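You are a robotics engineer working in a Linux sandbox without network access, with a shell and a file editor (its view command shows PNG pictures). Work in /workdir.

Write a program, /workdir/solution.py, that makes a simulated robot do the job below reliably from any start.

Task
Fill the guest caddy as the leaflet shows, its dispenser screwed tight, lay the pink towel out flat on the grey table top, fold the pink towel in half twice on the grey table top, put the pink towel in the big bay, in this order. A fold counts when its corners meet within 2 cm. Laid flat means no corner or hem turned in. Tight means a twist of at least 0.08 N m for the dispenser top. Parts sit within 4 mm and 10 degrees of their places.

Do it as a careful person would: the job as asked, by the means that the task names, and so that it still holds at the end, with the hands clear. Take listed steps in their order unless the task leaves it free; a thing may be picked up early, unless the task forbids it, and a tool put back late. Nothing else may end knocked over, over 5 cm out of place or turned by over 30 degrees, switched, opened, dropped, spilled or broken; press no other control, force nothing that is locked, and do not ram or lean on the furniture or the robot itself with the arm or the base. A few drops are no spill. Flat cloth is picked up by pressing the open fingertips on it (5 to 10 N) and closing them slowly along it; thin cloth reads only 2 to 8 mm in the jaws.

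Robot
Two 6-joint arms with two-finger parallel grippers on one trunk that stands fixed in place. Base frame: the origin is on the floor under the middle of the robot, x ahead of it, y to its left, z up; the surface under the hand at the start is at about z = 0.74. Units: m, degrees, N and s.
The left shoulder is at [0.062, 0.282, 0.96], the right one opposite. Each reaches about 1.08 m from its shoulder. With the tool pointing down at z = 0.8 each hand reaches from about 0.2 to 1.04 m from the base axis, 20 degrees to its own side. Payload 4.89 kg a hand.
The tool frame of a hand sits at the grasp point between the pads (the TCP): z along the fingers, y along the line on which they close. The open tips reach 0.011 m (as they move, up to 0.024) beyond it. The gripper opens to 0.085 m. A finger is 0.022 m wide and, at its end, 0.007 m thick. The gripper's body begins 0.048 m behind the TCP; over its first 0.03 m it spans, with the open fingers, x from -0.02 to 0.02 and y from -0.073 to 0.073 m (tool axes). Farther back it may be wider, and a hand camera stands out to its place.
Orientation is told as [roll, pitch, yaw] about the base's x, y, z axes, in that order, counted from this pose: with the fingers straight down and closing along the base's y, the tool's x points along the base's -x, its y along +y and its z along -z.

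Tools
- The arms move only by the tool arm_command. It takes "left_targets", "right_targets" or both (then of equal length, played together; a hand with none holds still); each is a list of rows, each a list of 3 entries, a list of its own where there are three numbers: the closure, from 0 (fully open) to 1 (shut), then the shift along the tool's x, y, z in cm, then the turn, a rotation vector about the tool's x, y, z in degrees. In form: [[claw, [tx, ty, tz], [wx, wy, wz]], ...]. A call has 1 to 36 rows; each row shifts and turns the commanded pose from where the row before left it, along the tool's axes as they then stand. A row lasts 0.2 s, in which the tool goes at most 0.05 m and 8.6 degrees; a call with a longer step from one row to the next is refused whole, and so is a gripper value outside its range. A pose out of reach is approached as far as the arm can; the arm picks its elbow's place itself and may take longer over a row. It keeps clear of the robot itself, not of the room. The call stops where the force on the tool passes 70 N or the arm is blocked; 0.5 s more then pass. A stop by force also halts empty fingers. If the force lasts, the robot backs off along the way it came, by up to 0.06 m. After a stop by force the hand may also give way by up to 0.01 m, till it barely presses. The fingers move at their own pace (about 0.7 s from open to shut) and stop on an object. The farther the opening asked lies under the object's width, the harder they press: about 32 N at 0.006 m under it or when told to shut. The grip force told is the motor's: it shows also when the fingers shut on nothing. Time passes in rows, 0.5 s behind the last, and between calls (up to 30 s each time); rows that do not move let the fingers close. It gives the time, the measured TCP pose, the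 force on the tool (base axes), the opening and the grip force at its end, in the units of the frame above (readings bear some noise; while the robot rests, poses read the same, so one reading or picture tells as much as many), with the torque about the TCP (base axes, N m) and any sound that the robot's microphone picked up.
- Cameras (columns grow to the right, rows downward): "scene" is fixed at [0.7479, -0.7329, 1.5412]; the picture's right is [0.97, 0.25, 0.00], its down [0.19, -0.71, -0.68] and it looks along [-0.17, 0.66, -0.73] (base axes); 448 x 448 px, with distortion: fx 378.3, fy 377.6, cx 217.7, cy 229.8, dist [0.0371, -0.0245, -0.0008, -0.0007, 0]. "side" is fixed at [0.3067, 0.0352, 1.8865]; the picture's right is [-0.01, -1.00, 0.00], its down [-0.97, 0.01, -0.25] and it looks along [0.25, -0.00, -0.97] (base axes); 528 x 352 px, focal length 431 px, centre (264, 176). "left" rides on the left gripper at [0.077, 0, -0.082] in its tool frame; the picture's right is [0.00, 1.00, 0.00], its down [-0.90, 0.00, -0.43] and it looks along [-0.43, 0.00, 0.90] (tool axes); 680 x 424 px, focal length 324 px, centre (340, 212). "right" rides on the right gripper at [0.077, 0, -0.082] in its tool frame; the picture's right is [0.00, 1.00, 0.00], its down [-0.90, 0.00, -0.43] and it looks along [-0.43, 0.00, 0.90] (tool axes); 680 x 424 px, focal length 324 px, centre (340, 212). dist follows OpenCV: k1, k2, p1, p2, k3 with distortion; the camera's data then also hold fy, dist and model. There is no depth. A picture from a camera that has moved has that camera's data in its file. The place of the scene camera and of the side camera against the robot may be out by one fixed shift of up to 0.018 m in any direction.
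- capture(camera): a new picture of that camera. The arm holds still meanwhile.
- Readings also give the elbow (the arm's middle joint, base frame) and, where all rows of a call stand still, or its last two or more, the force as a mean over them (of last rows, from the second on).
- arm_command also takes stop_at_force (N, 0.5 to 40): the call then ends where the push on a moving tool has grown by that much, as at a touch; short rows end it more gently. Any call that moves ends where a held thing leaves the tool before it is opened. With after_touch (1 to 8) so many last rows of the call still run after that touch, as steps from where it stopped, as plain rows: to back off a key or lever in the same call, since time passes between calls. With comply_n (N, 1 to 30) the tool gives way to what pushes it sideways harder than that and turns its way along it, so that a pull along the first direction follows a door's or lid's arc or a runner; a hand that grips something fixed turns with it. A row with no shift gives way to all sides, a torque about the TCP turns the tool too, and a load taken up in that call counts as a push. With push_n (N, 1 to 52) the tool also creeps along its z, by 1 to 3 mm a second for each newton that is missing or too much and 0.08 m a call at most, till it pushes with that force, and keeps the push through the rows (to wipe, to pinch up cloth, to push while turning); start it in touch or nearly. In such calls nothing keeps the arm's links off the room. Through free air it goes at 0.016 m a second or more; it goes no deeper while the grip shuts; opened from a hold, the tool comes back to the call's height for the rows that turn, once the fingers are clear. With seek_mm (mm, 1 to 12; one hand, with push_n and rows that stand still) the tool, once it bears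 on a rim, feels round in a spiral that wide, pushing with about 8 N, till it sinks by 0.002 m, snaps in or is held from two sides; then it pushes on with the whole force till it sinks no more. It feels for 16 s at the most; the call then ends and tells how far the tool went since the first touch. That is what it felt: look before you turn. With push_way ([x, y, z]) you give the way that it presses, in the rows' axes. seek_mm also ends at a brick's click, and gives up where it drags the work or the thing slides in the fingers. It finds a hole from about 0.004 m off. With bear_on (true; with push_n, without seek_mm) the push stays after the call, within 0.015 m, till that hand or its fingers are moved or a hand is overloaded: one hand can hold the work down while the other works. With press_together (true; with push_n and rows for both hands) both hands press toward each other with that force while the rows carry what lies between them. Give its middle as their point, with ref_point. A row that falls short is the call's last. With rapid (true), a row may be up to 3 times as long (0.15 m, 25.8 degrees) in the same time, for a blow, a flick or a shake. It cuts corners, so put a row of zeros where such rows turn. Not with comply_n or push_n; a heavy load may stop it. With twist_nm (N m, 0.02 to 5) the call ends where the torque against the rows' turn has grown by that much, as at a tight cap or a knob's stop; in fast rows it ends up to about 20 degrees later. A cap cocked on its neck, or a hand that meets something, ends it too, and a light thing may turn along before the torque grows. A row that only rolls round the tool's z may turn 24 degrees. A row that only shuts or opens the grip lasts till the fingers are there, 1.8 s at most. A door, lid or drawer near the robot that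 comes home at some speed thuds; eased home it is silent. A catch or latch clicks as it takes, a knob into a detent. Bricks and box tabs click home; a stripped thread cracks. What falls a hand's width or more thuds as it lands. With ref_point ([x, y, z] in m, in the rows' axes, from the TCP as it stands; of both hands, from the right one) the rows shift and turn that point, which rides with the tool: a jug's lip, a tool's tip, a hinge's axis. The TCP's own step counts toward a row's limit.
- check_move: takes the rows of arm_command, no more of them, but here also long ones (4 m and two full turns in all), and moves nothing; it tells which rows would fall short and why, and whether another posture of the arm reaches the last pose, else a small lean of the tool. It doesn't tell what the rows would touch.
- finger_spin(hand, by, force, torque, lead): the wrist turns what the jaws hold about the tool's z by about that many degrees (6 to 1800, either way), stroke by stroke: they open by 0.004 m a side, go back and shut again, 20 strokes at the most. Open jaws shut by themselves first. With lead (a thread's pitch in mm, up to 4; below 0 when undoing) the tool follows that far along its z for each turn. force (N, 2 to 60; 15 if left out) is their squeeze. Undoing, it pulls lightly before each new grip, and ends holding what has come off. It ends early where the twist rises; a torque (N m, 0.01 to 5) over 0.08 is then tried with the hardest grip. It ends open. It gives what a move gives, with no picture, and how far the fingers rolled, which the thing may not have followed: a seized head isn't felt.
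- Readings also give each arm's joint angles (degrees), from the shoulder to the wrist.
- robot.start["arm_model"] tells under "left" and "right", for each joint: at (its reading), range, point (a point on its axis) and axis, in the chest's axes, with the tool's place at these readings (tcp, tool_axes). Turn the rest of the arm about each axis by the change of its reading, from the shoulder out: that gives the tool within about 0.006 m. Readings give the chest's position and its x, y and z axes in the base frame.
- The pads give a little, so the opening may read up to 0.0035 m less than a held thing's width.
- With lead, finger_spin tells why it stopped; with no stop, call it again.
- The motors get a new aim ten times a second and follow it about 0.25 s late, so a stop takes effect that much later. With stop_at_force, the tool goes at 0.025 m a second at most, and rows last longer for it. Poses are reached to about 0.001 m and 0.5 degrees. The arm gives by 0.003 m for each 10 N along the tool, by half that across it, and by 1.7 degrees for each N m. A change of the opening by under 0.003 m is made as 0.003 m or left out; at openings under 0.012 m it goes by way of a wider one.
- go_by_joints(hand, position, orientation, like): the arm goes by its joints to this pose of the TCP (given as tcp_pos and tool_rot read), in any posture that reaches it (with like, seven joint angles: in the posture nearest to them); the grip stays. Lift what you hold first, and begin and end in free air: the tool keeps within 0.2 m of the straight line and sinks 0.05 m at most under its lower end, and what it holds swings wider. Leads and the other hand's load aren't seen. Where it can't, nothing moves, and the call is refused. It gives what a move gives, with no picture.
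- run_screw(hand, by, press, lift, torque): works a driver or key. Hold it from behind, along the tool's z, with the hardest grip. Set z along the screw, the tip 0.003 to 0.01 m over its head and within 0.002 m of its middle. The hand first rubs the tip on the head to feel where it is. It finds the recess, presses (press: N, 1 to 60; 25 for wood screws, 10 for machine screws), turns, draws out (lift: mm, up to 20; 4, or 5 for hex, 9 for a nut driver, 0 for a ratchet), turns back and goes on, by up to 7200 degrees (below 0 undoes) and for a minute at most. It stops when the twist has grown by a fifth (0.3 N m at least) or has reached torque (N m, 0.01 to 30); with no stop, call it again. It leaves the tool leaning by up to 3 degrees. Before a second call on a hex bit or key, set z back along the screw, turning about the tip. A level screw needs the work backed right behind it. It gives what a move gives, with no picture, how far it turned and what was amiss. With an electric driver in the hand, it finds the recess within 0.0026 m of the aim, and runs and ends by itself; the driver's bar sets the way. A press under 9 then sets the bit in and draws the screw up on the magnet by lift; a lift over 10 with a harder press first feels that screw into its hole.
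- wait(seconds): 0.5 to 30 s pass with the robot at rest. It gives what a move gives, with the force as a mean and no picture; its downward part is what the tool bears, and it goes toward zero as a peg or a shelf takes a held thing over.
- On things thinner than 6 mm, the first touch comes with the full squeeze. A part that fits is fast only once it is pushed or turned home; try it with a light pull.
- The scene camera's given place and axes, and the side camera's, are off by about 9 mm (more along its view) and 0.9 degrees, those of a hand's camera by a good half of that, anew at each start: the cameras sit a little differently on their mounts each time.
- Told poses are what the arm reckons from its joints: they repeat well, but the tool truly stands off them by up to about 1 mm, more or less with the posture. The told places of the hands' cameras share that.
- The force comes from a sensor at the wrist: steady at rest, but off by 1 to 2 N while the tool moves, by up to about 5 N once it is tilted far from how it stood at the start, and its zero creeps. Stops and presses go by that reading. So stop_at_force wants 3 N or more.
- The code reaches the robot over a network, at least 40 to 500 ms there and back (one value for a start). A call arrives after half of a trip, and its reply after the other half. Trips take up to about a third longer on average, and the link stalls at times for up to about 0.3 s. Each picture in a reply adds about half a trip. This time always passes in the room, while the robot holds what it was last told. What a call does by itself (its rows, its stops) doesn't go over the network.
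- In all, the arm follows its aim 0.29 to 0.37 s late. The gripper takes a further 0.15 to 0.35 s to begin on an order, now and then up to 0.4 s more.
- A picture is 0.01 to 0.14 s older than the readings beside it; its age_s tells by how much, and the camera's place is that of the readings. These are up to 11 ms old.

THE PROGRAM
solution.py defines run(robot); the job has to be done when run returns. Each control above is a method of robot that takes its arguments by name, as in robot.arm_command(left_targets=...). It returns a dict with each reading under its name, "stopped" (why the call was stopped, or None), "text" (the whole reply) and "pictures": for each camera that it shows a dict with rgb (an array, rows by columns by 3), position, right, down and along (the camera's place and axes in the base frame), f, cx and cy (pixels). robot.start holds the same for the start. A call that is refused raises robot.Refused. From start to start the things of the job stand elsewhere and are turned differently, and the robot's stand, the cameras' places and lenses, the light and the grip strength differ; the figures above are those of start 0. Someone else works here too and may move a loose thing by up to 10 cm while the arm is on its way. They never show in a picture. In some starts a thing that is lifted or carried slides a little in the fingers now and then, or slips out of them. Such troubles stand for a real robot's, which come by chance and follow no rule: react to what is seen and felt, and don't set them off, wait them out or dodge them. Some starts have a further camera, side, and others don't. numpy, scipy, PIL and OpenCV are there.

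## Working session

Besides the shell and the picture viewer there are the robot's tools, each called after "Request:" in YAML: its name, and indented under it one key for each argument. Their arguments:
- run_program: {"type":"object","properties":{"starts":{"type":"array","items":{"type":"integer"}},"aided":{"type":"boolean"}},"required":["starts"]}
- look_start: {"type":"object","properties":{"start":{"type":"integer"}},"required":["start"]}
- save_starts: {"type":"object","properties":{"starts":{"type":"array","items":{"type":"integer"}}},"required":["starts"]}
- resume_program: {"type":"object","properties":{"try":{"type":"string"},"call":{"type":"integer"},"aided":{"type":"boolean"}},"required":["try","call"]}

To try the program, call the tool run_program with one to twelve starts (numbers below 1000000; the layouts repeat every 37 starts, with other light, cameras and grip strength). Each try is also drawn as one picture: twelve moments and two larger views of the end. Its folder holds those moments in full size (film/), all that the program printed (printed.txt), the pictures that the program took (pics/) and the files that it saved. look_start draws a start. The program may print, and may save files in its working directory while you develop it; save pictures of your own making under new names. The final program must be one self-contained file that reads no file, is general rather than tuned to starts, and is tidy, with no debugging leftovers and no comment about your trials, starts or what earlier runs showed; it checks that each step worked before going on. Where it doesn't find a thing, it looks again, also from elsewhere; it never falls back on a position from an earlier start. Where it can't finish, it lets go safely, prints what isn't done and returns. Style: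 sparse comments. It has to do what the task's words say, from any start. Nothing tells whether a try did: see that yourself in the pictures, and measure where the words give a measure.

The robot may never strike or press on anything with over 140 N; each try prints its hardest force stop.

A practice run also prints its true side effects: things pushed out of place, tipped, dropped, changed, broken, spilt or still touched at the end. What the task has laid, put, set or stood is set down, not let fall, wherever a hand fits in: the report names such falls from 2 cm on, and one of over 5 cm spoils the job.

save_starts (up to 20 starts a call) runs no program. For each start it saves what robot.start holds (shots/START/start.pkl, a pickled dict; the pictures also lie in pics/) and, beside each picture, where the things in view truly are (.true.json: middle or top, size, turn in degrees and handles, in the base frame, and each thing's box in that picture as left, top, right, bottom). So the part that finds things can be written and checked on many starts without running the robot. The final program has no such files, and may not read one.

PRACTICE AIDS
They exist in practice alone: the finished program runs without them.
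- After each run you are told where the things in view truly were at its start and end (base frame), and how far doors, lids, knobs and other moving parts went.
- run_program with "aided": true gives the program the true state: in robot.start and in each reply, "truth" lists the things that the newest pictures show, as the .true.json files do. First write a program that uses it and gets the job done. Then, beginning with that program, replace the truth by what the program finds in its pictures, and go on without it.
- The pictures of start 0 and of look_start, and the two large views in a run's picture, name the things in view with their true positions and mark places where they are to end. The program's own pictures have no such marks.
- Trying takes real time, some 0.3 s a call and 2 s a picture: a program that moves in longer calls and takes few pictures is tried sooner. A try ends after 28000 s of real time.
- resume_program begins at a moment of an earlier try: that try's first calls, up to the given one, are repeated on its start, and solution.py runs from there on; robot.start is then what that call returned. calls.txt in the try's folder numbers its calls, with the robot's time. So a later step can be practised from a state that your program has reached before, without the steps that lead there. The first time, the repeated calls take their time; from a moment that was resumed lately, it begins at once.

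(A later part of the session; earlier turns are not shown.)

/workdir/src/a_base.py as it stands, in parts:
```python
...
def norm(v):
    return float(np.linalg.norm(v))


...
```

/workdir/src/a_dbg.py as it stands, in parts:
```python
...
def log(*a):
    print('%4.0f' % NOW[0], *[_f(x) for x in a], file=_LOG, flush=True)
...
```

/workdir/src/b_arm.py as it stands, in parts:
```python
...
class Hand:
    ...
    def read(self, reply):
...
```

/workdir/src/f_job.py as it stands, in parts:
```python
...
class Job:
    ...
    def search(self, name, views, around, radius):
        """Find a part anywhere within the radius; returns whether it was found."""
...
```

Request:
run_program:
  starts: [17,54,91,128,165,202,16,53,90,33,70,107]
  aided: true

```text
start 17: the program ran to its end; ended at 313 s after 119 calls; force stops 0; side effects: none; picture: runs/024_start17/film.png
truly, at the start (base frame, m): square dispenser bottle middle [0.724, -0.418, 0.765], turned -95.0 degrees; round guest jar middle [0.5, -0.495, 0.779], turned 90.0 degrees; wooden jar lid middle [0.505, -0.405, 0.763], turned 90.0 degrees; oblong soap holder middle [0.47, -0.654, 0.751], turned 77.0 degrees; yellow guest soap middle [0.37, -0.403, 0.764], turned -51.0 degrees; dispenser top middle [0.696, -0.515, 0.754], turned -3.0 degrees; pink towel middle [0.528, -0.225, 0.759], its own corners [[0.567, -0.34, 0.745], [0.612, -0.237, 0.751], [0.643, -0.104, 0.743], [0.534, -0.307, 0.8]], 30% lying open; grey table top top [0.695, -0.1, 0.74], turned -90.0 degrees; big bay top [0.495, 0.136, 0.746], turned -90.0 degrees; guest caddy middle [0.495, 0.18, 0.755], turned -90.0 degrees; guest set board middle [0.495, -0.45, 0.782], turned -90.0 degrees; blue t-shirt middle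 [0.683, -0.706, 0.772], its own corners (two of the hem, then the upper outer ends) [[0.604, -0.71, 0.741], [0.676, -0.702, 0.741], [0.732, -0.804, 0.741], [0.628, -0.629, 0.741]], the middle of its top edge [0.767, -0.729, 0.745], 21% lying open
truly, at the end (base frame, m): square dispenser bottle middle [0.724, -0.418, 0.765], turned -95.0 degrees; round guest jar middle [0.501, -0.522, 0.779], turned 90.0 degrees; wooden jar lid middle [0.505, -0.433, 0.763], turned 90.0 degrees; oblong soap holder middle [0.47, -0.654, 0.751], turned 77.0 degrees; yellow guest soap middle [0.37, -0.431, 0.764], turned -52.0 degrees; dispenser top middle [0.692, -0.523, 0.751], turned -30.0 degrees; pink towel middle [0.505, 0.189, 0.758], its own corners [[0.599, 0.143, 0.763], [0.61, 0.115, 0.749], [0.615, 0.132, 0.749], [0.595, 0.142, 0.769]], 29% lying open; grey table top top [0.695, -0.1, 0.74], turned -90.0 degrees; big bay top [0.495, 0.171, 0.746], turned -90.0 degrees; guest set board middle [0.495, -0.478, 0.782], turned -90.0 degrees; guest caddy middle [0.495, 0.215, 0.755], turned -90.0 degrees; blue t-shirt middle [0.683, -0.706, 0.772], its own corners (two of the hem, then the upper outer ends) [[0.604, -0.71, 0.741], [0.676, -0.702, 0.741], [0.732, -0.804, 0.741], [0.628, -0.629, 0.741]], the middle of its top edge [0.767, -0.729, 0.745], 21% lying open; caddy leaflet middle [0.882, -0.068, 0.873], turned -95.0 degrees

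start 54: the program ran to its end; ended at 264 s after 105 calls; force stops 0; side effects: none; picture: runs/024_start54/film.png
truly, at the start (base frame, m): square dispenser bottle middle [0.724, -0.418, 0.765], turned -95.0 degrees; round guest jar middle [0.5, -0.495, 0.779], turned 90.0 degrees; wooden jar lid middle [0.505, -0.405, 0.763], turned 90.0 degrees; oblong soap holder middle [0.47, -0.654, 0.751], turned 77.0 degrees; yellow guest soap middle [0.37, -0.403, 0.764], turned -51.0 degrees; dispenser top middle [0.696, -0.515, 0.754], turned -3.0 degrees; pink towel middle [0.528, -0.225, 0.759], its own corners [[0.567, -0.34, 0.745], [0.612, -0.237, 0.751], [0.643, -0.104, 0.743], [0.534, -0.307, 0.8]], 30% lying open; grey table top top [0.695, -0.1, 0.74], turned -90.0 degrees; big bay top [0.495, 0.136, 0.746], turned -90.0 degrees; caddy leaflet middle [0.882, -0.068, 0.873], turned -95.0 degrees; guest caddy middle [0.495, 0.18, 0.755], turned -90.0 degrees; guest set board middle [0.495, -0.45, 0.782], turned -90.0 degrees
truly, at the end (base frame, m): square dispenser bottle middle [0.724, -0.418, 0.765], turned -95.0 degrees; round guest jar middle [0.5, -0.524, 0.779], turned 90.0 degrees; wooden jar lid middle [0.505, -0.434, 0.763], turned 90.0 degrees; oblong soap holder middle [0.47, -0.654, 0.751], turned 77.0 degrees; yellow guest soap middle [0.37, -0.432, 0.764], turned -52.0 degrees; dispenser top middle [0.687, -0.518, 0.755], turned 57.0 degrees; pink towel middle [0.5, 0.187, 0.758], its own corners [[0.591, 0.117, 0.76], [0.601, 0.126, 0.749], [0.61, 0.141, 0.749], [0.598, 0.133, 0.768]], 27% lying open; grey table top top [0.695, -0.1, 0.74], turned -90.0 degrees; big bay top [0.494, 0.17, 0.746], turned -90.0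 degrees; guest set board middle [0.495, -0.479, 0.782], turned -90.0 degrees; guest caddy middle [0.494, 0.214, 0.755], turned -90.0 degrees; blue t-shirt middle [0.683, -0.706, 0.772], its own corners (two of the hem, then the upper outer ends) [[0.604, -0.71, 0.741], [0.676, -0.702, 0.741], [0.732, -0.804, 0.741], [0.628, -0.629, 0.741]], the middle of its top edge [0.767, -0.729, 0.745], 21% lying open; caddy leaflet middle [0.882, -0.068, 0.873], turned -95.0 degrees

start 91: the program ran to its end; ended at 233 s after 92 calls; force stops 0; side effects: none; picture: runs/024_start91/film.png
truly, at the start (base frame, m): square dispenser bottle middle [0.724, -0.418, 0.765], turned -95.0 degrees; round guest jar middle [0.5, -0.495, 0.779], turned 90.0 degrees; wooden jar lid middle [0.505, -0.405, 0.763], turned 90.0 degrees; oblong soap holder middle [0.47, -0.654, 0.751], turned 77.0 degrees; yellow guest soap middle [0.37, -0.403, 0.764], turned -51.0 degrees; dispenser top middle [0.696, -0.515, 0.754], turned -3.0 degrees; pink towel middle [0.528, -0.225, 0.759], its own corners [[0.567, -0.34, 0.745], [0.612, -0.237, 0.751], [0.643, -0.104, 0.743], [0.534, -0.307, 0.8]], 30% lying open; grey table top top [0.695, -0.1, 0.74], turned -90.0 degrees; big bay top [0.495, 0.136, 0.746], turned -90.0 degrees; guest caddy middle [0.495, 0.18, 0.755], turned -90.0 degrees; caddy leaflet middle [0.882, -0.068, 0.873], turned -95.0 degrees; guest set board middle [0.495, -0.45, 0.782], turned -90.0 degrees
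truly, at the end (base frame, m): square dispenser bottle middle [0.724, -0.418, 0.765], turned -95.0 degrees; round guest jar middle [0.5, -0.525, 0.779], turned 90.0 degrees; wooden jar lid middle [0.504, -0.435, 0.763], turned 90.0 degrees; oblong soap holder middle [0.47, -0.654, 0.751], turned 77.0 degrees; yellow guest soap middle [0.369, -0.433, 0.764], turned -51.0 degrees; dispenser top middle [0.69, -0.524, 0.751], turned -29.0 degrees; pink towel middle [0.496, 0.185, 0.758], its own corners [[0.576, 0.106, 0.762], [0.595, 0.113, 0.755], [0.598, 0.113, 0.749], [0.594, 0.137, 0.768]], 28% lying open; grey table top top [0.695, -0.1, 0.74], turned -90.0 degrees; big bay top [0.495, 0.17, 0.746], turned -90.0 degrees; guest set board middle [0.495, -0.48, 0.782], turned -90.0 degrees; guest caddy middle [0.495, 0.214, 0.755], turned -90.0 degrees; blue t-shirt middle [0.683, -0.706, 0.772], its own corners (two of the hem, then the upper outer ends) [[0.604, -0.71, 0.741], [0.676, -0.702, 0.741], [0.732, -0.804, 0.741], [0.628, -0.629, 0.741]], the middle of its top edge [0.767, -0.729, 0.745], 21% lying open; caddy leaflet middle [0.882, -0.068, 0.873], turned -95.0 degrees

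start 128: the program ran to its end; ended at 171 s after 71 calls; force stops 0; side effects: guest towel is still touched; picture: runs/024_start128/film.png
truly, at the start (base frame, m): square dispenser bottle middle [0.724, -0.418, 0.765], turned -95.0 degrees; round guest jar middle [0.5, -0.495, 0.779], turned 90.0 degrees; wooden jar lid middle [0.505, -0.405, 0.763], turned 90.0 degrees; oblong soap holder middle [0.47, -0.654, 0.751], turned 77.0 degrees; yellow guest soap middle [0.37, -0.403, 0.764], turned -51.0 degrees; dispenser top middle [0.696, -0.515, 0.754], turned -3.0 degrees; pink towel middle [0.528, -0.225, 0.759], its own corners [[0.567, -0.34, 0.745], [0.612, -0.237, 0.751], [0.643, -0.104, 0.743], [0.534, -0.307, 0.8]], 30% lying open; grey table top top [0.695, -0.1, 0.74], turned -90.0 degrees; big bay top [0.495, 0.136, 0.746], turned -90.0 degrees; guest caddy middle [0.495, 0.18, 0.755], turned -90.0 degrees; guest set board middle [0.495, -0.45, 0.782], turned -90.0 degrees; caddy leaflet middle [0.882, -0.068, 0.873], turned -95.0 degrees
truly, at the end (base frame, m): square dispenser bottle middle [0.724, -0.418, 0.765], turned -95.0 degrees; round guest jar middle [0.5, -0.524, 0.779], turned 90.0 degrees; wooden jar lid middle [0.504, -0.434, 0.763], turned 90.0 degrees; oblong soap holder middle [0.47, -0.654, 0.751], turned 77.0 degrees; yellow guest soap middle [0.369, -0.432, 0.764], turned -52.0 degrees; dispenser top middle [0.69, -0.524, 0.751], turned -28.0 degrees; pink towel middle [0.512, -0.155, 0.745], its own corners [[0.651, -0.343, 0.743], [0.376, -0.34, 0.743], [0.377, 0.035, 0.743], [0.655, 0.035, 0.744]], 91% lying open; grey table top top [0.695, -0.1, 0.74], turned -90.0 degrees; big bay top [0.494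, 0.17, 0.746], turned -90.0 degrees; caddy leaflet middle [0.882, -0.068, 0.873], turned -95.0 degrees; guest set board middle [0.495, -0.479, 0.782], turned -90.0 degrees; guest caddy middle [0.495, 0.214, 0.755], turned -90.0 degrees

start 165: the program ran to its end; ended at 275 s after 103 calls; force stops 0; side effects: none; picture: runs/024_start165/film.png
truly, at the start (base frame, m): square dispenser bottle middle [0.724, -0.418, 0.765], turned -95.0 degrees; round guest jar middle [0.5, -0.495, 0.779], turned 90.0 degrees; wooden jar lid middle [0.505, -0.405, 0.763], turned 90.0 degrees; oblong soap holder middle [0.47, -0.654, 0.751], turned 77.0 degrees; yellow guest soap middle [0.37, -0.403, 0.764], turned -51.0 degrees; dispenser top middle [0.696, -0.515, 0.754], turned -3.0 degrees; pink towel middle [0.528, -0.225, 0.759], its own corners [[0.567, -0.34, 0.745], [0.612, -0.237, 0.751], [0.643, -0.104, 0.743], [0.534, -0.307, 0.8]], 30% lying open; grey table top top [0.695, -0.1, 0.74], turned -90.0 degrees; big bay top [0.495, 0.136, 0.746], turned -90.0 degrees; guest set board middle [0.495, -0.45, 0.782], turned -90.0 degrees; caddy leaflet middle [0.882, -0.068, 0.873], turned -95.0 degrees; guest caddy middle [0.495, 0.18, 0.755], turned -90.0 degrees
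truly, at the end (base frame, m): square dispenser bottle middle [0.724, -0.418, 0.765], turned -95.0 degrees; round guest jar middle [0.499, -0.525, 0.779], turned 90.0 degrees; wooden jar lid middle [0.504, -0.435, 0.763], turned 90.0 degrees; oblong soap holder middle [0.47, -0.654, 0.751], turned 77.0 degrees; yellow guest soap middle [0.37, -0.432, 0.764], turned -52.0 degrees; dispenser top middle [0.686, -0.52, 0.755], turned 43.0 degrees; pink towel middle [0.495, 0.18, 0.758], its own corners [[0.585, 0.116, 0.766], [0.595, 0.118, 0.756], [0.596, 0.114, 0.751], [0.593, 0.125, 0.769]], 26% lying open; grey table top top [0.695, -0.1, 0.74], turned -90.0 degrees; big bay top [0.495, 0.171, 0.746], turned -90.0 degrees; guest set board middle [0.494, -0.48, 0.782], turned -90.0 degrees; guest caddy middle [0.495, 0.215, 0.755], turned -90.0 degrees; blue t-shirt middle [0.683, -0.706, 0.772], its own corners (two of the hem, then the upper outer ends) [[0.604, -0.71, 0.741], [0.676, -0.702, 0.741], [0.732, -0.804, 0.741], [0.628, -0.629, 0.741]], the middle of its top edge [0.767, -0.729, 0.745], 21% lying open; caddy leaflet middle [0.882, -0.068, 0.873], turned -95.0 degrees

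start 202: the program ran to its end; ended at 262 s after 93 calls; force stops 0; side effects: none; picture: runs/024_start202/film.png
truly, at the start (base frame, m): square dispenser bottle middle [0.724, -0.418, 0.765], turned -95.0 degrees; round guest jar middle [0.5, -0.495, 0.779], turned 90.0 degrees; wooden jar lid middle [0.505, -0.405, 0.763], turned 90.0 degrees; oblong soap holder middle [0.47, -0.654, 0.751], turned 77.0 degrees; yellow guest soap middle [0.37, -0.403, 0.764], turned -51.0 degrees; dispenser top middle [0.696, -0.515, 0.754], turned -3.0 degrees; pink towel middle [0.528, -0.225, 0.759], its own corners [[0.567, -0.34, 0.745], [0.612, -0.237, 0.751], [0.643, -0.104, 0.743], [0.534, -0.307, 0.8]], 30% lying open; grey table top top [0.695, -0.1, 0.74], turned -90.0 degrees; big bay top [0.495, 0.136, 0.746], turned -90.0 degrees; guest caddy middle [0.495, 0.18, 0.755], turned -90.0 degrees; caddy leaflet middle [0.882, -0.068, 0.873], turned -95.0 degrees; guest set board middle [0.495, -0.45, 0.782], turned -90.0 degrees
truly, at the end (base frame, m): square dispenser bottle middle [0.724, -0.418, 0.765], turned -95.0 degrees; round guest jar middle [0.499, -0.524, 0.779], turned 90.0 degrees; wooden jar lid middle [0.504, -0.435, 0.763], turned 90.0 degrees; oblong soap holder middle [0.47, -0.654, 0.751], turned 77.0 degrees; yellow guest soap middle [0.369, -0.432, 0.764], turned -52.0 degrees; dispenser top middle [0.686, -0.519, 0.755], turned 58.0 degrees; pink towel middle [0.495, 0.185, 0.758], its own corners [[0.599, 0.132, 0.759], [0.591, 0.099, 0.754], [0.58, 0.099, 0.749], [0.604, 0.166, 0.767]], 29% lying open; grey table top top [0.695, -0.1, 0.74], turned -90.0 degrees; big bay top [0.495, 0.171, 0.746], turned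 -90.0 degrees; guest set board middle [0.494, -0.48, 0.782], turned -90.0 degrees; guest caddy middle [0.495, 0.215, 0.755], turned -90.0 degrees; blue t-shirt middle [0.683, -0.706, 0.772], its own corners (two of the hem, then the upper outer ends) [[0.604, -0.71, 0.741], [0.676, -0.702, 0.741], [0.732, -0.804, 0.741], [0.628, -0.629, 0.741]], the middle of its top edge [0.767, -0.729, 0.745], 21% lying open; caddy leaflet middle [0.882, -0.068, 0.873], turned -95.0 degrees

start 16: the program ran to its end; ended at 270 s after 103 calls; force stops 0; side effects: none; picture: runs/024_start16/film.png
truly, at the start (base frame, m): square dispenser bottle middle [0.677, -0.445, 0.785], turned -70.0 degrees; round guest jar middle [0.439, -0.494, 0.779], turned 90.0 degrees; wooden jar lid middle [0.48, -0.404, 0.763], turned -134.0 degrees; oblong soap holder middle [0.372, -0.62, 0.751], turned -75.0 degrees; yellow guest soap middle [0.342, -0.426, 0.764], turned -107.0 degrees; dispenser top middle [0.569, -0.371, 0.774], turned 16.0 degrees; pink towel middle [0.477, -0.157, 0.76], its own corners [[0.499, -0.278, 0.744], [0.577, -0.151, 0.759], [0.609, -0.058, 0.744], [0.458, -0.243, 0.797]], 31% lying open; grey table top top [0.645, -0.1, 0.74], turned -90.0 degrees; big bay top [0.445, 0.136, 0.746], turned -90.0 degrees; caddy leaflet middle [0.743, -0.09, 0.873], turned -88.0 degrees; guest caddy middle [0.445, 0.18, 0.755], turned -90.0 degrees; guest set board middle [0.434, -0.449, 0.782], turned -90.0 degrees
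truly, at the end (base frame, m): square dispenser bottle middle [0.677, -0.445, 0.785], turned -70.0 degrees; round guest jar middle [0.44, -0.524, 0.779], turned 90.0 degrees; wooden jar lid middle [0.481, -0.434, 0.763], turned -134.0 degrees; oblong soap holder middle [0.372, -0.62, 0.751], turned -75.0 degrees; yellow guest soap middle [0.343, -0.456, 0.764], turned -107.0 degrees; dispenser top middle [0.568, -0.402, 0.774], turned 43.0 degrees; pink towel middle [0.449, 0.184, 0.758], its own corners [[0.535, 0.11, 0.763], [0.551, 0.118, 0.751], [0.559, 0.128, 0.75], [0.544, 0.136, 0.768]], 28% lying open; grey table top top [0.645, -0.1, 0.74], turned -90.0 degrees; big bay top [0.445, 0.17, 0.746], turned -90.0 degrees; guest set board middle [0.435, -0.479, 0.782], turned -90.0 degrees; guest caddy middle [0.445, 0.214, 0.755], turned -90.0 degrees; blue t-shirt middle [0.633, -0.706, 0.772], its own corners (two of the hem, then the upper outer ends) [[0.554, -0.71, 0.741], [0.626, -0.702, 0.741], [0.682, -0.804, 0.741], [0.578, -0.629, 0.741]], the middle of its top edge [0.717, -0.729, 0.745], 21% lying open; caddy leaflet middle [0.743, -0.09, 0.873], turned -88.0 degrees

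start 53: the program ran to its end; ended at 256 s after 93 calls; force stops 0; side effects: none; picture: runs/024_start53/film.png
truly, at the start (base frame, m): square dispenser bottle middle [0.677, -0.445, 0.785], turned -70.0 degrees; round guest jar middle [0.439, -0.494, 0.779], turned 90.0 degrees; wooden jar lid middle [0.48, -0.404, 0.763], turned -134.0 degrees; oblong soap holder middle [0.372, -0.62, 0.751], turned -75.0 degrees; yellow guest soap middle [0.342, -0.426, 0.764], turned -107.0 degrees; dispenser top middle [0.569, -0.371, 0.774], turned 16.0 degrees; pink towel middle [0.477, -0.157, 0.76], its own corners [[0.499, -0.278, 0.744], [0.577, -0.151, 0.759], [0.609, -0.058, 0.744], [0.458, -0.243, 0.797]], 31% lying open; grey table top top [0.645, -0.1, 0.74], turned -90.0 degrees; big bay top [0.445, 0.136, 0.746], turned -90.0 degrees; caddy leaflet middle [0.743, -0.09, 0.873], turned -88.0 degrees; guest caddy middle [0.445, 0.18, 0.755], turned -90.0 degrees; guest set board middle [0.434, -0.449, 0.782], turned -90.0 degrees
truly, at the end (base frame, m): square dispenser bottle middle [0.677, -0.445, 0.785], turned -70.0 degrees; round guest jar middle [0.439, -0.524, 0.779], turned 90.0 degrees; wooden jar lid middle [0.481, -0.434, 0.763], turned -134.0 degrees; oblong soap holder middle [0.372, -0.62, 0.751], turned -75.0 degrees; yellow guest soap middle [0.343, -0.455, 0.764], turned -107.0 degrees; dispenser top middle [0.568, -0.403, 0.774], turned 36.0 degrees; pink towel middle [0.446, 0.188, 0.758], its own corners [[0.539, 0.118, 0.76], [0.551, 0.129, 0.755], [0.542, 0.13, 0.749], [0.545, 0.148, 0.768]], 26% lying open; grey table top top [0.645, -0.1, 0.74], turned -90.0 degrees; big bay top [0.444, 0.171, 0.746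], turned -90.0 degrees; guest set board middle [0.435, -0.479, 0.782], turned -90.0 degrees; guest caddy middle [0.444, 0.215, 0.755], turned -90.0 degrees; blue t-shirt middle [0.633, -0.706, 0.772], its own corners (two of the hem, then the upper outer ends) [[0.554, -0.71, 0.741], [0.626, -0.702, 0.741], [0.682, -0.804, 0.741], [0.578, -0.629, 0.741]], the middle of its top edge [0.717, -0.729, 0.745], 21% lying open; caddy leaflet middle [0.743, -0.09, 0.873], turned -88.0 degrees

start 90: the program ran to its end; ended at 300 s after 119 calls; force stops 0; side effects: none; picture: runs/024_start90/film.png
truly, at the start (base frame, m): square dispenser bottle middle [0.677, -0.445, 0.785], turned -70.0 degrees; round guest jar middle [0.439, -0.494, 0.779], turned 90.0 degrees; wooden jar lid middle [0.48, -0.404, 0.763], turned -134.0 degrees; oblong soap holder middle [0.372, -0.62, 0.751], turned -75.0 degrees; yellow guest soap middle [0.342, -0.426, 0.764], turned -107.0 degrees; dispenser top middle [0.569, -0.371, 0.774], turned 16.0 degrees; pink towel middle [0.477, -0.157, 0.76], its own corners [[0.499, -0.278, 0.744], [0.577, -0.151, 0.759], [0.609, -0.058, 0.744], [0.458, -0.243, 0.797]], 31% lying open; grey table top top [0.645, -0.1, 0.74], turned -90.0 degrees; big bay top [0.445, 0.136, 0.746], turned -90.0 degrees; guest set board middle [0.434, -0.449, 0.782], turned -90.0 degrees; guest caddy middle [0.445, 0.18, 0.755], turned -90.0 degrees; blue t-shirt middle [0.633, -0.706, 0.772], its own corners (two of the hem, then the upper outer ends) [[0.554, -0.71, 0.741], [0.626, -0.702, 0.741], [0.682, -0.804, 0.741], [0.578, -0.629, 0.741]], the middle of its top edge [0.717, -0.729, 0.745], 21% lying open
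truly, at the end (base frame, m): square dispenser bottle middle [0.677, -0.445, 0.785], turned -70.0 degrees; round guest jar middle [0.44, -0.525, 0.779], turned 90.0 degrees; wooden jar lid middle [0.481, -0.435, 0.763], turned -134.0 degrees; oblong soap holder middle [0.372, -0.62, 0.751], turned -75.0 degrees; yellow guest soap middle [0.343, -0.458, 0.764], turned -107.0 degrees; dispenser top middle [0.567, -0.403, 0.774], turned 44.0 degrees; pink towel middle [0.463, 0.218, 0.764], its own corners [[0.574, 0.218, 0.785], [0.57, 0.179, 0.748], [0.543, 0.166, 0.749], [0.566, 0.208, 0.775]], 24% lying open; grey table top top [0.645, -0.1, 0.74], turned -90.0 degrees; big bay top [0.449, 0.182, 0.746], turned -88.0 degrees; guest set board middle [0.435, -0.48, 0.782], turned -90.0 degrees; guest caddy middle [0.447, 0.226, 0.755], turned -88.0 degrees; blue t-shirt middle [0.633, -0.706, 0.772], its own corners (two of the hem, then the upper outer ends) [[0.554, -0.71, 0.741], [0.626, -0.702, 0.741], [0.682, -0.804, 0.741], [0.578, -0.629, 0.741]], the middle of its top edge [0.717, -0.729, 0.745], 21% lying open; caddy leaflet middle [0.743, -0.09, 0.873], turned -88.0 degrees

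start 33: the program ran to its end; ended at 334 s after 139 calls; force stops 0; side effects: none; picture: runs/024_start33/film.png
truly, at the start (base frame, m): square dispenser bottle middle [0.522, -0.487, 0.794], turned 77.0 degrees; round guest jar middle [0.616, -0.445, 0.779], turned 93.0 degrees; wooden jar lid middle [0.616, -0.355, 0.763], turned 93.0 degrees; oblong soap holder middle [0.793, -0.347, 0.757], turned 65.0 degrees; yellow guest soap middle [0.698, -0.464, 0.764], turned -96.0 degrees; dispenser top middle [0.43, -0.325, 0.762], turned -155.0 degrees; pink towel middle [0.618, -0.184, 0.759], its own corners [[0.652, -0.306, 0.745], [0.736, -0.185, 0.743], [0.746, -0.079, 0.744], [0.601, -0.272, 0.794]], 32% lying open; grey table top top [0.795, -0.05, 0.74], turned -90.0 degrees; big bay top [0.595, 0.186, 0.746], turned -90.0 degrees; guest caddy middle [0.595, 0.23, 0.755], turned -90.0 degrees; guest set board middle [0.608, -0.401, 0.782], turned -87.0 degrees; caddy leaflet middle [0.907, -0.043, 0.873], turned -77.0 degrees
truly, at the end (base frame, m): square dispenser bottle middle [0.514, -0.509, 0.794], turned 73.0 degrees; round guest jar middle [0.61, -0.474, 0.779], turned 90.0 degrees; wooden jar lid middle [0.615, -0.384, 0.763], turned 90.0 degrees; oblong soap holder middle [0.79, -0.376, 0.757], turned 77.0 degrees; yellow guest soap middle [0.691, -0.496, 0.764], turned -98.0 degrees; dispenser top middle [0.447, -0.327, 0.753], turned -30.0 degrees; pink towel middle [0.569, 0.246, 0.765], its own corners [[0.543, 0.121, 0.778], [0.606, 0.126, 0.785], [0.718, 0.262, 0.781], [0.657, 0.185, 0.751]], 32% lying open; grey table top top [0.795, -0.05, 0.74], turned -90.0 degrees; big bay top [0.592, 0.235, 0.746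], turned -93.0 degrees; guest caddy middle [0.594, 0.279, 0.755], turned -93.0 degrees; caddy leaflet middle [0.907, -0.043, 0.873], turned -77.0 degrees

start 70: the program ran to its end; ended at 238 s after 98 calls; force stops 0; side effects: none; picture: runs/024_start70/film.png
truly, at the start (base frame, m): square dispenser bottle middle [0.522, -0.487, 0.794], turned 77.0 degrees; round guest jar middle [0.616, -0.445, 0.779], turned 93.0 degrees; wooden jar lid middle [0.616, -0.355, 0.763], turned 93.0 degrees; oblong soap holder middle [0.793, -0.347, 0.757], turned 65.0 degrees; yellow guest soap middle [0.698, -0.464, 0.764], turned -96.0 degrees; dispenser top middle [0.43, -0.325, 0.762], turned -155.0 degrees; pink towel middle [0.618, -0.184, 0.759], its own corners [[0.652, -0.306, 0.745], [0.736, -0.185, 0.743], [0.746, -0.079, 0.744], [0.601, -0.272, 0.794]], 32% lying open; grey table top top [0.795, -0.05, 0.74], turned -90.0 degrees; big bay top [0.595, 0.186, 0.746], turned -90.0 degrees; guest caddy middle [0.595, 0.23, 0.755], turned -90.0 degrees; guest set board middle [0.608, -0.401, 0.782], turned -87.0 degrees; caddy leaflet middle [0.907, -0.043, 0.873], turned -77.0 degrees
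truly, at the end (base frame, m): square dispenser bottle middle [0.514, -0.509, 0.794], turned 73.0 degrees; round guest jar middle [0.61, -0.474, 0.779], turned 90.0 degrees; wooden jar lid middle [0.615, -0.384, 0.763], turned 90.0 degrees; oblong soap holder middle [0.79, -0.376, 0.757], turned 77.0 degrees; yellow guest soap middle [0.692, -0.496, 0.764], turned -98.0 degrees; dispenser top middle [0.448, -0.33, 0.752], turned -35.0 degrees; pink towel middle [0.584, 0.27, 0.762], its own corners [[0.675, 0.178, 0.749], [0.709, 0.273, 0.749], [0.695, 0.256, 0.749], [0.674, 0.204, 0.755]], 28% lying open; grey table top top [0.795, -0.05, 0.74], turned -90.0 degrees; big bay top [0.595, 0.238, 0.746], turned -90.0 degrees; guest set board middle [0.605, -0.429, 0.782], turned -90.0 degrees; guest caddy middle [0.595, 0.282, 0.755], turned -90.0 degrees; blue t-shirt middle [0.783, -0.656, 0.772], its own corners (two of the hem, then the upper outer ends) [[0.704, -0.66, 0.741], [0.776, -0.652, 0.741], [0.832, -0.754, 0.741], [0.728, -0.579, 0.741]], the middle of its top edge [0.867, -0.679, 0.745], 21% lying open; caddy leaflet middle [0.907, -0.043, 0.873], turned -77.0 degrees

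start 107: the program ran to its end; ended at 193 s after 79 calls; force stops 0; side effects: none; picture: runs/024_start107/film.png
truly, at the start (base frame, m): square dispenser bottle middle [0.522, -0.487, 0.794], turned 77.0 degrees; round guest jar middle [0.616, -0.445, 0.779], turned 93.0 degrees; wooden jar lid middle [0.616, -0.355, 0.763], turned 93.0 degrees; oblong soap holder middle [0.793, -0.347, 0.757], turned 65.0 degrees; yellow guest soap middle [0.698, -0.464, 0.764], turned -96.0 degrees; dispenser top middle [0.43, -0.325, 0.762], turned -155.0 degrees; pink towel middle [0.618, -0.184, 0.759], its own corners [[0.652, -0.306, 0.745], [0.736, -0.185, 0.743], [0.746, -0.079, 0.744], [0.601, -0.272, 0.794]], 32% lying open; grey table top top [0.795, -0.05, 0.74], turned -90.0 degrees; big bay top [0.595, 0.186, 0.746], turned -90.0 degrees; guest caddy middle [0.595, 0.23, 0.755], turned -90.0 degrees; guest set board middle [0.608, -0.401, 0.782], turned -87.0 degrees; caddy leaflet middle [0.907, -0.043, 0.873], turned -77.0 degrees
truly, at the end (base frame, m): square dispenser bottle middle [0.512, -0.509, 0.794], turned 73.0 degrees; round guest jar middle [0.609, -0.474, 0.779], turned 90.0 degrees; wooden jar lid middle [0.613, -0.385, 0.763], turned 90.0 degrees; oblong soap holder middle [0.788, -0.377, 0.757], turned 76.0 degrees; yellow guest soap middle [0.69, -0.496, 0.764], turned -98.0 degrees; dispenser top middle [0.439, -0.349, 0.759], turned -111.0 degrees; pink towel middle [0.597, -0.074, 0.746], its own corners [[0.734, 0.019, 0.745], [0.457, 0.017, 0.743], [0.455, 0.025, 0.748], [0.733, 0.024, 0.751]], 52% lying open; grey table top top [0.795, -0.05, 0.74], turned -90.0 degrees; big bay top [0.596, 0.22, 0.746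], turned -90.0 degrees; caddy leaflet middle [0.907, -0.043, 0.873], turned -77.0 degrees; guest set board middle [0.603, -0.43, 0.782], turned -90.0 degrees
```

```bash
cd /workdir; python tools/tf.py 024 17 54 91 128 165 202 16 53 90 33 70 107; grep END runs/024*/log.txt; tail -4 runs/024_start128/log.txt | cut -c1-250;  tail -4 runs/024_start107/log.txt | cut -c1-250
```

```text
17 {38 0.304} l2:4.4 t0.7 r0:6.1 (d.454) l3:4.4 (e.303) {119 0.825} l2:7.6 r-1:6.7 (e.339) {148 0.932} l3:5.7 r0:6.3 (e.317) {180 1.027FLAT} l-1:7.6 r-1:5.7 l-1:25.6 r-1:23.5 l-1:9.2 r-1:10.1 l-1:9.7 r-1:13.2
   227s strip [0.286,0.214] (6,7,7) (9,-13,10)
   277s pack  [0.166,0.216] (26,1,3) (-8,7,3) (-8,-3,17) (-8,-7,23) max 34
   312s pack  [0.223,0.167] (5,-18,9) (10,-1,9) (-6,10,23) (-10,9,29) max 30
54 {35 0.308} l2:4.1 t0.6 r0:4.1 (d.465) l3:4.1 (e.349) {116 1.045} l3:5.3 r0:4.3 (e.318) {147 1.036FLAT} l-1:6.0 r-1:5.5 l-1:8.4 r-1:7.9 l-1:10.3 r-1:11.3
   194s strip [0.294,0.216] (-13,11,11) (-16,-9,8)
   228s pack  [0.159,0.217] (2,1,3) (-17,6,3) (14,-7,8) (1,1,21) max 33
   264s pack  [0.233,0.177] (1,-3,9) (10,12,9) (-9,-12,20) (-2,4,28) max 30
91 {36 0.305} l2:5.6 t0.5 r0:5.9 (d.463) l3:5.9 (e.348) {113 1.026FLAT} l-1:5.9 r-1:4.0 l-1:8.9 r-1:8.9 l-1:9.2 r-1:10.9
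   160s strip [0.298,0.215] (-17,11,13) (-19,-9,10)
   198s pack  [0.159,0.22] (9,-1,3) (-6,2,3) (13,-8,10) (-16,8,22) max 33
   233s pack  [0.227,0.16] (7,-4,9) (4,-4,15) (-15,-11,22) (3,20,28) max 35
128 {36 0.304} l2:6.0 t0.6 r0:4.8 (d.463) l3:4.4 (e.348) {118 1.037} l3:6.0 r0:6.4 (e.316) {150 1.031FLAT} l-1:6.0 r-1:4.8

165 {40 0.309} l2:5.9 t0.9 r0:5.9 (d.463) l3:5.6 (e.307) {124 0.927} l2:3.9 r-1:6.4 (e.317) {154 1.023FLAT} l-1:5.9 r-1:5.9 l-1:10.1 r-1:11.2 l-1:10.9 r-1:11.2
   200s strip [0.286,0.219] (-4,7,8) (-1,12,14)
   238s pack  [0.158,0.219] (9,-5,3) (-14,6,3) (10,-7,14) (-4,5,24) max 27
   274s pack  [0.228,0.151] (4,-4,11) (3,0,16) (-7,-2,26) (1,7,29) max 12
202 {42 0.304} l2:4.4 t0.9 r0:4.4 (d.470) l3:4.4 (e.347) {131 1.040FLAT} l-1:4.4 r-1:5.2 l-1:7.6 r-1:6.8 l-1:11.6 r-1:12.4
   178s strip [0.305,0.223] (-25,8,12) (-28,-31,8)
   222s pack  [0.166,0.224] (17,-14,3) (23,-2,5) (-10,7,12) (-29,11,21) max 53
   261s pack  [0.226,0.172] (-14,-25,9) (-3,-25,14) (5,8,19) (10,42,27) max 71
16 {39 0.314} l2:4.6 t0.6 r0:6.1 (d.479) l3:6.1 (e.351) {120 1.020} l3:6.1 r0:6.5 (e.318) {151 1.034FLAT} l-1:4.6 r-1:6.1 l-1:10.6 r-1:11.0 l-1:9.1 r-1:10.3
   195s strip [0.291,0.214] (-11,11,11) (15,9,6)
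   234s pack  [0.162,0.219] (10,2,3) (-15,6,3) (16,-10,11) (-11,3,22) max 34
   269s pack  [0.229,0.157] (12,5,10) (4,-5,11) (-12,-13,23) (-3,13,28) max 30
53 {42 0.314} l2:4.3 t0.7 r0:5.1 (d.478) l3:4.3 (e.348) {131 1.035FLAT} l-1:3.9 r-1:3.9 l-1:8.6 r-1:10.1 l-1:12.5 r-1:12.5
   172s strip [0.301,0.221] (-25,11,11) (-24,-29,7)
   216s pack  [0.155,0.218] (6,6,3) (7,-13,3) (11,-1,14) (-26,8,22) max 39
   255s pack  [0.219,0.15] (-2,-1,9) (7,-2,15) (-5,-13,20) (1,17,28) max 30
90 {36 0.314} l2:6.1 t0.8 r0:6.1 (d.478) l3:6.5 (e.351) {114 1.020} l3:6.1 r0:6.1 (e.316) {142 1.025FLAT} l-1:6.8 r-1:7.1 l-1:7.1 r-1:9.2 l-1:0.0 r-1:0.0 l-1:4.8 r-1:6.8 l-1:10.5
   190s strip [0.283,0.216] (1,-12,9) (6,-22,10)
   225s pack  [0.172,0.217] (27,-5,3) (-19,0,3) (-4,11,13) (-6,-7,23) max 46
   243s pack  [0.178,0.23] (28,3,3) (-17,-5,3) (-7,10,14) (-4,-7,23) max 45
   247s pack  [0.174,0.229] (28,3,3) (-17,-5,3) (-7,10,14) (-4,-7,23) max 45
   266s pack  [0.18,0.237] (28,8,3) (-16,-6,3) (-9,11,14) (-1,-12,24) max 46
   300s pack  [0.23,0.155] (7,-14,8) (-20,-27,9) (3,15,35) (11,25,45) max 60
33 {36 0.351} l2:4.1 t0.6 r0:4.1 (d.449) l3:4.1 (e.299) {116 0.902} l3:4.1 t0.7 r1:4.3 (d.452) RF l3:4.1 r0:4.3 (e.315) {213 1.031FLAT} l-1:3.6 r-1:4.1 l-1:4.8 r-1:8.4 l-1:4.1 r-1:7.9 l-1:7.9
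   252s strip [0.3,0.216] (27,14,9) (0,0,7)
   288s pack  [0.184,0.246] (-30,-26,2) (14,-32,3) (-37,68,3) (54,-10,31) max 120
   308s pack  [0.175,0.269] (8,-32,3) (-33,-25,3) (-24,66,3) (48,-10,28) max 103
70 {36 0.354} l2:4.8 t2.3 t0.6 r0:6.8 (d.481) l3:7.2 (e.348) {129 1.028FLAT} l-1:8.0 r-1:7.6 l-1:9.2 r-1:7.2 l-1:8.4 r-1:8.4
   167s strip [0.3,0.219] (-24,11,12) (-27,-30,5)
   202s pack  [0.198,0.244] (50,-34,3) (-40,23,3) (-31,29,8) (20,-18,9) max 106
   237s pack  [0.244,0.19] (-13,-50,9) (21,45,9) (7,28,9) (-14,-24,15) max 100
107 {37 0.354} l2:5.5 t0.6 r0:6.2 (d.459) l3:5.1 (e.300) {121 0.897} l2:6.2 r-1:6.6 (e.316) {152 1.029FLAT} l-1:5.5 r-1:7.0
   193s strip [0.297,0.219] (-1,5,11) (-2,8,8)
runs/024_start107/log.txt: 193 END the arms would meet
runs/024_start128/log.txt: 171 END the towel was lost or caught (stopped in row 2 (right hand): the held thing left the tool; the commanded pose is now the measured one)
runs/024_start33/log.txt: 331 END the arms would meet
 169   at r [638.6,-151.1,744.9]
 171 carry l off [-0.9  0.3 -3.9] yaw 1 F [0.4,-0.4,-0.7] gap 4.8 stopped in row 2 (right hand): the held thing left the tool; the commanded pose is now the measured one
 171 carry r off [-0.8  0.2 -3.7] yaw 1 F [0.2,0.5,-0.2] gap 0.0 stopped in row 2 (right hand): the held thing left the tool; the commanded pose is now the measured one
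 171 END the towel was lost or caught (stopped in row 2 (right hand): the held thing left the tool; the commanded pose is now the measured one)
 193   O [0.604,-0.072] -0.7 [0.297,0.219] area 0.403 cut  [0.469,-0.179]:1.1 [0.75,-0.182]:2.3
 193   four [[750.2,-181.9],[468.9,-179.3],[456.6,9.1],[659.2,35.0]]
 193 pair 0.816 0.039 False -76/-0 104/0
 193 END the arms would meet
```

```bash
cd /workdir; cat > tools/tq.py <<'E'
import sys,re,numpy as np
# per-stage analysis of folds
def stages(run,s):
    L=open(f'/workdir/runs/{run}_start{s}/log.txt').read().split('\n')
    k=[i for i,l in enumerate(L) if 'FLAT' in l]
    if not k: return []
    out=[]; T=None; cur=None
    for l in L[k[0]-1:]:
        m=re.search(r'  (T\w*) (\[\[.*?\]\])',l)
        if m:
            X=np.array(eval(m[2]))*1000; X[:,2]-=740
            if m[1]=='T':
                T=X
                if cur is not None and len(cur['peek'])==2 and 'after' not in cur: cur['after']=X
            elif cur is not None: cur['peek'].append(X)
        if ' pair ' in l: cur=dict(before=T,at={},peek=[],gap={},carry=[]); out.append(cur)
        m=re.search(r'  at (\w) (\S+)',l)
        if m and cur is not None: cur['at'][m[1]]=np.array(eval(m[2]))
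        m=re.search(r'pinch \S+ \S+ (\w) .*gap (\S+)',l)
        if m and cur is not None: cur['gap'][m[1]]=float(m[2])
        m=re.search(r'carry (\w) .*gap (\S+)',l)
        if m and cur is not None: cur['carry'].append(float(m[2]))
    return out
def order(T):
    c=T.mean(0); return [max(range(4),key=lambda i:(T[i]-c)[:2]@d) for d in ((1,1),(-1,1),(-1,-1),(1,-1))]
if __name__=='__main__':
  for s in sys.argv[2:]:
    S=stages(sys.argv[1],s)
    if not S or 'after' not in S[0]: continue
    a=S[0]; fl,nl,nr,fr=order(a['before']); T=a['before']; txt=[]
    for name,(p,q) in (('far',(fl,fr)),('near',(nl,nr))):
        mid=(T[p]+T[q])/2; d=(T[p]-T[q])[:2]; n=np.linalg.norm(d)
        at=min(a['at'].items(),key=lambda x:np.linalg.norm((x[1]-mid)[:2])) if a['at'] else ('?',mid)
        H=a['peek'][0]; A=a['after']
        txt.append('%s len %d %s off %5.1f hang %3d res (%3d,%3d)'%(name,n,at[0],(at[1]-mid)[:2]@d/n,H[q,2]-H[p,2],*(A[p]-A[q])[:2]))
    print(s.ljust(4),' | '.join(txt))
E
python tools/tq.py 024 17 54 91 128 165 202 16 53 90 33 70 107; echo;  python tools/tq.py 023 17 54 91 128 165 202 16 53 90 33 70 107
```

```text
17   far len 397 r off   4.5 hang -15 res (  9,-13) | near len 419 l off   6.8 hang  -1 res (  6,  7)
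54   far len 411 r off   5.2 hang   4 res (-13, 11) | near len 417 l off   5.3 hang -15 res (-16, -9)
91   far len 405 r off   6.0 hang   0 res (-17, 11) | near len 416 l off   7.1 hang -15 res (-19, -9)
165  far len 415 r off   6.0 hang  -2 res ( -1, 12) | near len 394 l off   7.3 hang  -2 res ( -4,  7)
202  far len 413 r off   7.5 hang   0 res (-25,  8) | near len 416 l off   9.0 hang -35 res (-28,-31)
16   far len 402 l off   2.3 hang   2 res (-11, 11) | near len 415 r off   6.2 hang -15 res (-15, -9)
53   far len 411 l off   5.5 hang   2 res (-25, 11) | near len 416 r off   9.4 hang -35 res (-24,-29)
90   far len 407 r off   7.6 hang -33 res (  6,-22) | near len 416 l off   7.2 hang -18 res (  1,-12)
33   far len 402 l off   4.9 hang -34 res ( 29,-29) | near len 413 r off   4.6 hang   4 res ( 27, 14)
70   far len 400 l off   5.3 hang   2 res (-24, 11) | near len 411 r off   6.5 hang -37 res (-27,-30)
107  far len 415 l off   6.1 hang  -2 res ( -1,  5) | near len 404 r off   8.0 hang   0 res ( -2,  8)

17   far len 418 ? off   0.0 hang   0 res ( -2,  6) | near len 403 ? off   0.0 hang  -4 res (  0,  7)
54   far len 414 ? off   0.0 hang   0 res (-12, 10) | near len 416 ? off   0.0 hang -16 res (-20, -8)
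91   far len 405 ? off   0.0 hang   2 res ( -6, 11) | near len 416 ? off   0.0 hang  -2 res ( -8,  7)
128  far len 409 ? off   0.0 hang   2 res ( -2, 15) | near len 418 ? off   0.0 hang  -2 res ( -3, 11)
165  far len 406 ? off   0.0 hang  -2 res ( -5,  9) | near len 417 ? off   0.0 hang   2 res ( -6,  7)
202  far len 415 ? off   0.0 hang  -1 res ( -3,  8) | near len 416 ? off   0.0 hang   1 res ( -6,  7)
16   far len 401 ? off   0.0 hang   0 res ( -3, 10) | near len 415 ? off   0.0 hang   0 res ( -4,  7)
90   far len 397 ? off   0.0 hang   2 res ( -2, 13) | near len 417 ? off   0.0 hang   1 res ( -3,  7)
70   far len 406 ? off   0.0 hang   0 res ( -4, 13) | near len 412 ? off   0.0 hang  -2 res ( -7,  5)
107  far len 414 ? off   0.0 hang  -2 res ( -1, 11) | near len 416 ? off   0.0 hang  -3 res ( -1,  4)
```

```bash
cd /workdir; cat > tools/tq2.py <<'E'
import sys; sys.path.insert(0,'/workdir/tools')
from tq import *
for s in sys.argv[2:]:
    S=stages(sys.argv[1],s)
    if len(S)<2 or 'after' not in S[1]: continue
    fl,nl,nr,fr=order(S[0]['before']); L1,L2,L3,L4=nl,nr,fr,fl
    a=S[1]; T=a['before']; H=a['peek'][0]; A=a['after']
    d=unit=(T[L3]-T[L2])[:2]; d=d/np.linalg.norm(d)
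    offs=[(p-(T[i]+T[j])/2)[:2]@d for p in sorted(a['at'].values(),key=lambda p:-p[1]) for i,j in ((L2,L3),(L1,L4))]
    f=lambda X,i,j:'(%3d,%3d)'%tuple((X[i]-X[j])[:2])
    D=np.linalg.norm((A[:,None]-A[None])[...,:2],axis=2).max()
    print(s.ljust(4),'off in/out',' '.join('%3.0f'%o for o in offs),'gaps',a['carry'][:4],'hang in %3d out %3d sum %3d'%(H[L3,2]-H[L2,2],H[L4,2]-H[L1,2],H[L4,2]+H[L1,2]-H[L3,2]-H[L2,2]),
          'res L1',f(A,L1,L2),'L3',f(A,L3,L2),'L4',f(A,L4,L2),'max %d'%D)
    if len(S)>2 and 'after' in S[2]:
        a=S[2]; A=a['after'][:,[1,0,2]]*(-1,1,1); H=a['peek'][0]; D=np.linalg.norm((A[:,None]-A[None])[...,:2],axis=2).max()
        print('        stow gaps',str(a['carry'][:4]).ljust(26),'hang',' '.join('%3d'%(H[L2,2]-H[i,2]) for i in (L1,L3,L4)),'z2 %3d'%H[L2,2],'           res L1',f(A,L1,L2),'L3',f(A,L3,L2),'L4',f(A,L4,L2),'max %d'%D)
E
python tools/tq2.py 024 17 54 91 128 165 202 16 53 90 33 70 107; echo;  python tools/tq2.py 023 17 54 91 128 165 202 16 53 90 33 70 107
```

```text
17   off in/out   9   2   5  -3 gaps [8.4, 9.2, 8.4, 9.2] hang in  28 out  20 sum  26 res L1 (-34,  6) L3 (-34, -4) L4 (-34, -8) max 34
        stow gaps [9.7, 12.0, 9.2, 10.5]     hang  -7 -34 -47 z2  39            res L1 (-17,  5) L3 (-28,-11) L4 (-27,-15) max 30
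54   off in/out  -2  13   6  21 gaps [8.4, 5.5, 8.4, 5.5] hang in  -6 out   8 sum  28 res L1 (-19,  5) L3 ( 12, -8) L4 ( -1,  0) max 33
        stow gaps [9.6, 10.1, 9.1, 8.4]      hang -10   4 -20 z2  44            res L1 (-15,  9) L3 (  9,-10) L4 ( -7, -3) max 30
91   off in/out   0  18   1  19 gaps [8.3, 8.9, 8.3, 8.9] hang in  -2 out  17 sum  25 res L1 (-15,  3) L3 (  4, -7) L4 (-25,  9) max 33
        stow gaps [8.3, 8.9, 7.6, 8.3]       hang   7   0 -40 z2  38            res L1 (  0,  3) L3 (  7,-19) L4 (-24, -1) max 35
165  off in/out   6   8  10  12 gaps [9.2, 8.1, 9.2, 8.1] hang in   5 out   6 sum  19 res L1 (-23, 11) L3 (  1, -2) L4 (-13, 10) max 27
        stow gaps [9.5, 9.5, 9.2, 9.2]       hang  14  -7 -23 z2  41            res L1 (  4,  1) L3 (  2,-10) L4 ( -7, -2) max 12
202  off in/out   9  35   5  31 gaps [7.2, 6.4, 7.2, 6.4] hang in  39 out  76 sum  37 res L1 ( -6,-12) L3 (-33,  9) L4 (-52, 13) max 53
        stow gaps [9.6, 10.0, 9.6, 8.8]      hang   7 -37 -80 z2  24            res L1 (  0,-11) L3 (-33,  8) L4 (-67, 13) max 71
16   off in/out   1  14  10  23 gaps [10.3, 10.6, 10.3, 10.6] hang in   0 out  16 sum  30 res L1 (-25,  4) L3 (  6,-12) L4 (-21,  1) max 34
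        stow gaps [8.7, 8.7, 8.4, 8.4]       hang  -5   3 -35 z2  39            res L1 (-10,  8) L3 (  8,-16) L4 (-18, -7) max 30
53   off in/out   8  32   6  30 gaps [8.6, 10.1, 8.2, 10.1] hang in   3 out  56 sum  29 res L1 (  1,-19) L3 (  5, -7) L4 (-32,  2) max 39
        stow gaps [11.7, 10.1, 11.3, 9.7]    hang   2   3 -43 z2  51            res L1 ( -1, -9) L3 ( 11,-12) L4 (-19, -6) max 30
90   off in/out   8   6   5   2 gaps [6.8, 8.8, 6.8, 8.8] hang in  30 out  18 sum  38 res L1 (-46,  5) L3 (-31, 16) L4 (-33, -2) max 46
        stow gaps [9.2, 6.1, 8.8, 4.4]       hang  31 -47 -53 z2  76            res L1 ( 13,-27) L3 (-39,  4) L4 (-29, -4) max 60
33   off in/out  -4 -32  10 -17 gaps [4.1, 7.7, 4.1, 7.7] hang in   0 out -69 sum  79 res L1 ( -7, 94) L3 ( 44, -6) L4 ( 85, 16) max 120
70   off in/out -24   1  14  39 gaps [8.4, 6.0, 8.4, 6.0] hang in -65 out -31 sum  12 res L1 ( -9, -6) L3 ( 81,-63) L4 ( 51,-47) max 106
        stow gaps [6.0, 4.4, 5.6, 3.6]       hang  37  84  49 z2 127            res L1 ( 17,-14) L3 ( 95,-34) L4 ( 69,-35) max 100

17   off in/out  gaps [8.0, 7.1, 8.4, 7.1] hang in   5 out  21 sum  28 res L1 (-22,  6) L3 (  6,  2) L4 (-11, 14) max 28
        stow gaps [8.4, 8.0, 8.4, 8.0]       hang -14   0 -33 z2  37            res L1 (-17,  6) L3 (  9,-27) L4 ( -9, -9) max 42
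54   off in/out  gaps [8.4, 8.4, 8.4, 9.1] hang in  -1 out  26 sum  25 res L1 (-19,  0) L3 (  4,  1) L4 (-15, 11) max 23
        stow gaps [6.5, 10.1, 6.5, 10.3]     hang   7 -25 -62 z2  10            res L1 (  2,  0) L3 (-14, 16) L4 (-40, 26) max 49
91   off in/out  gaps [8.9, 8.9, 9.2, 8.9] hang in  -1 out  20 sum  27 res L1 (-19, 12) L3 (  6, -9) L4 (-12,  2) max 32
        stow gaps [13.5, 10.6, 13.9, 10.6]   hang -11  -5 -36 z2  28            res L1 (-11,  9) L3 (  5,-15) L4 (-12, -9) max 28
128  off in/out  gaps [12.9, 12.4, 13.1, 12.4] hang in  -1 out  17 sum  22 res L1 (-14,  7) L3 (  3, -9) L4 (-12,  6) max 23
        stow gaps [12.9, 9.9, 12.9, 9.9]     hang -10  -2 -26 z2  42            res L1 ( -6, 14) L3 (  4,-10) L4 (-10,  0) max 26
165  off in/out  gaps [7.6, 7.3, 7.6, 7.3] hang in  -4 out  17 sum  25 res L1 (-16,  9) L3 (  9,-13) L4 ( -7, -5) max 33
        stow gaps [9.2, 7.3, 9.2, 7.3]       hang -10 -11 -37 z2  33            res L1 ( -9,  6) L3 (  1,-17) L4 (-12,-13) max 25
202  off in/out  gaps [9.2, 8.4, 9.6, 8.8] hang in  -4 out  16 sum  28 res L1 (-14, 10) L3 ( 10,-14) L4 ( -7, -5) max 33
        stow gaps [9.6, 8.4, 9.6, 9.2]       hang  -7  -7 -33 z2  33            res L1 ( -8, 10) L3 ( -1,-20) L4 (-13,-11) max 30
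16   off in/out  gaps [11.8, 9.9, 12.2, 9.9] hang in  -1 out  15 sum  26 res L1 (-18,  8) L3 (  5, -5) L4 (-10,  6) max 26
        stow gaps [9.1, 8.0, 9.5, 8.0]       hang  29  -2 -29 z2  32            res L1 ( 29,-10) L3 (  5,-10) L4 (-11, -4) max 40
90   off in/out  gaps [4.8, 8.8, 4.8, 8.8] hang in   9 out  27 sum  36 res L1 (  4, 26) L3 ( 20,  6) L4 ( -9, 30) max 37
        stow gaps [7.5, 7.5, 7.5, 8.2]       hang -39 -34 -80 z2   3            res L1 (-47, 41) L3 (-30,  6) L4 (-64, 27) max 69
70   off in/out  gaps [5.2, 8.4, 5.2, 8.4] hang in  -4 out  26 sum  34 res L1 ( 59, 99) L3 (124, 10) L4 ( 47, 96) max 124
        stow gaps [9.2, 8.0, 9.2, 8.0]       hang -88   0 -108 z2   3            res L1 (-122,172) L3 (-25, 16) L4 (-122,167) max 210
107  off in/out  gaps [9.4, 8.2, 9.4, 8.2] hang in  32 out  40 sum  24 res L1 (-19,  7) L3 (-32,  4) L4 (-38, 13) max 40
        stow gaps [8.6, 10.5, 8.6, 10.5]     hang  10 -45 -70 z2  13            res L1 (  4, -3) L3 (-47, 12) L4 (-59, 16) max 65
```

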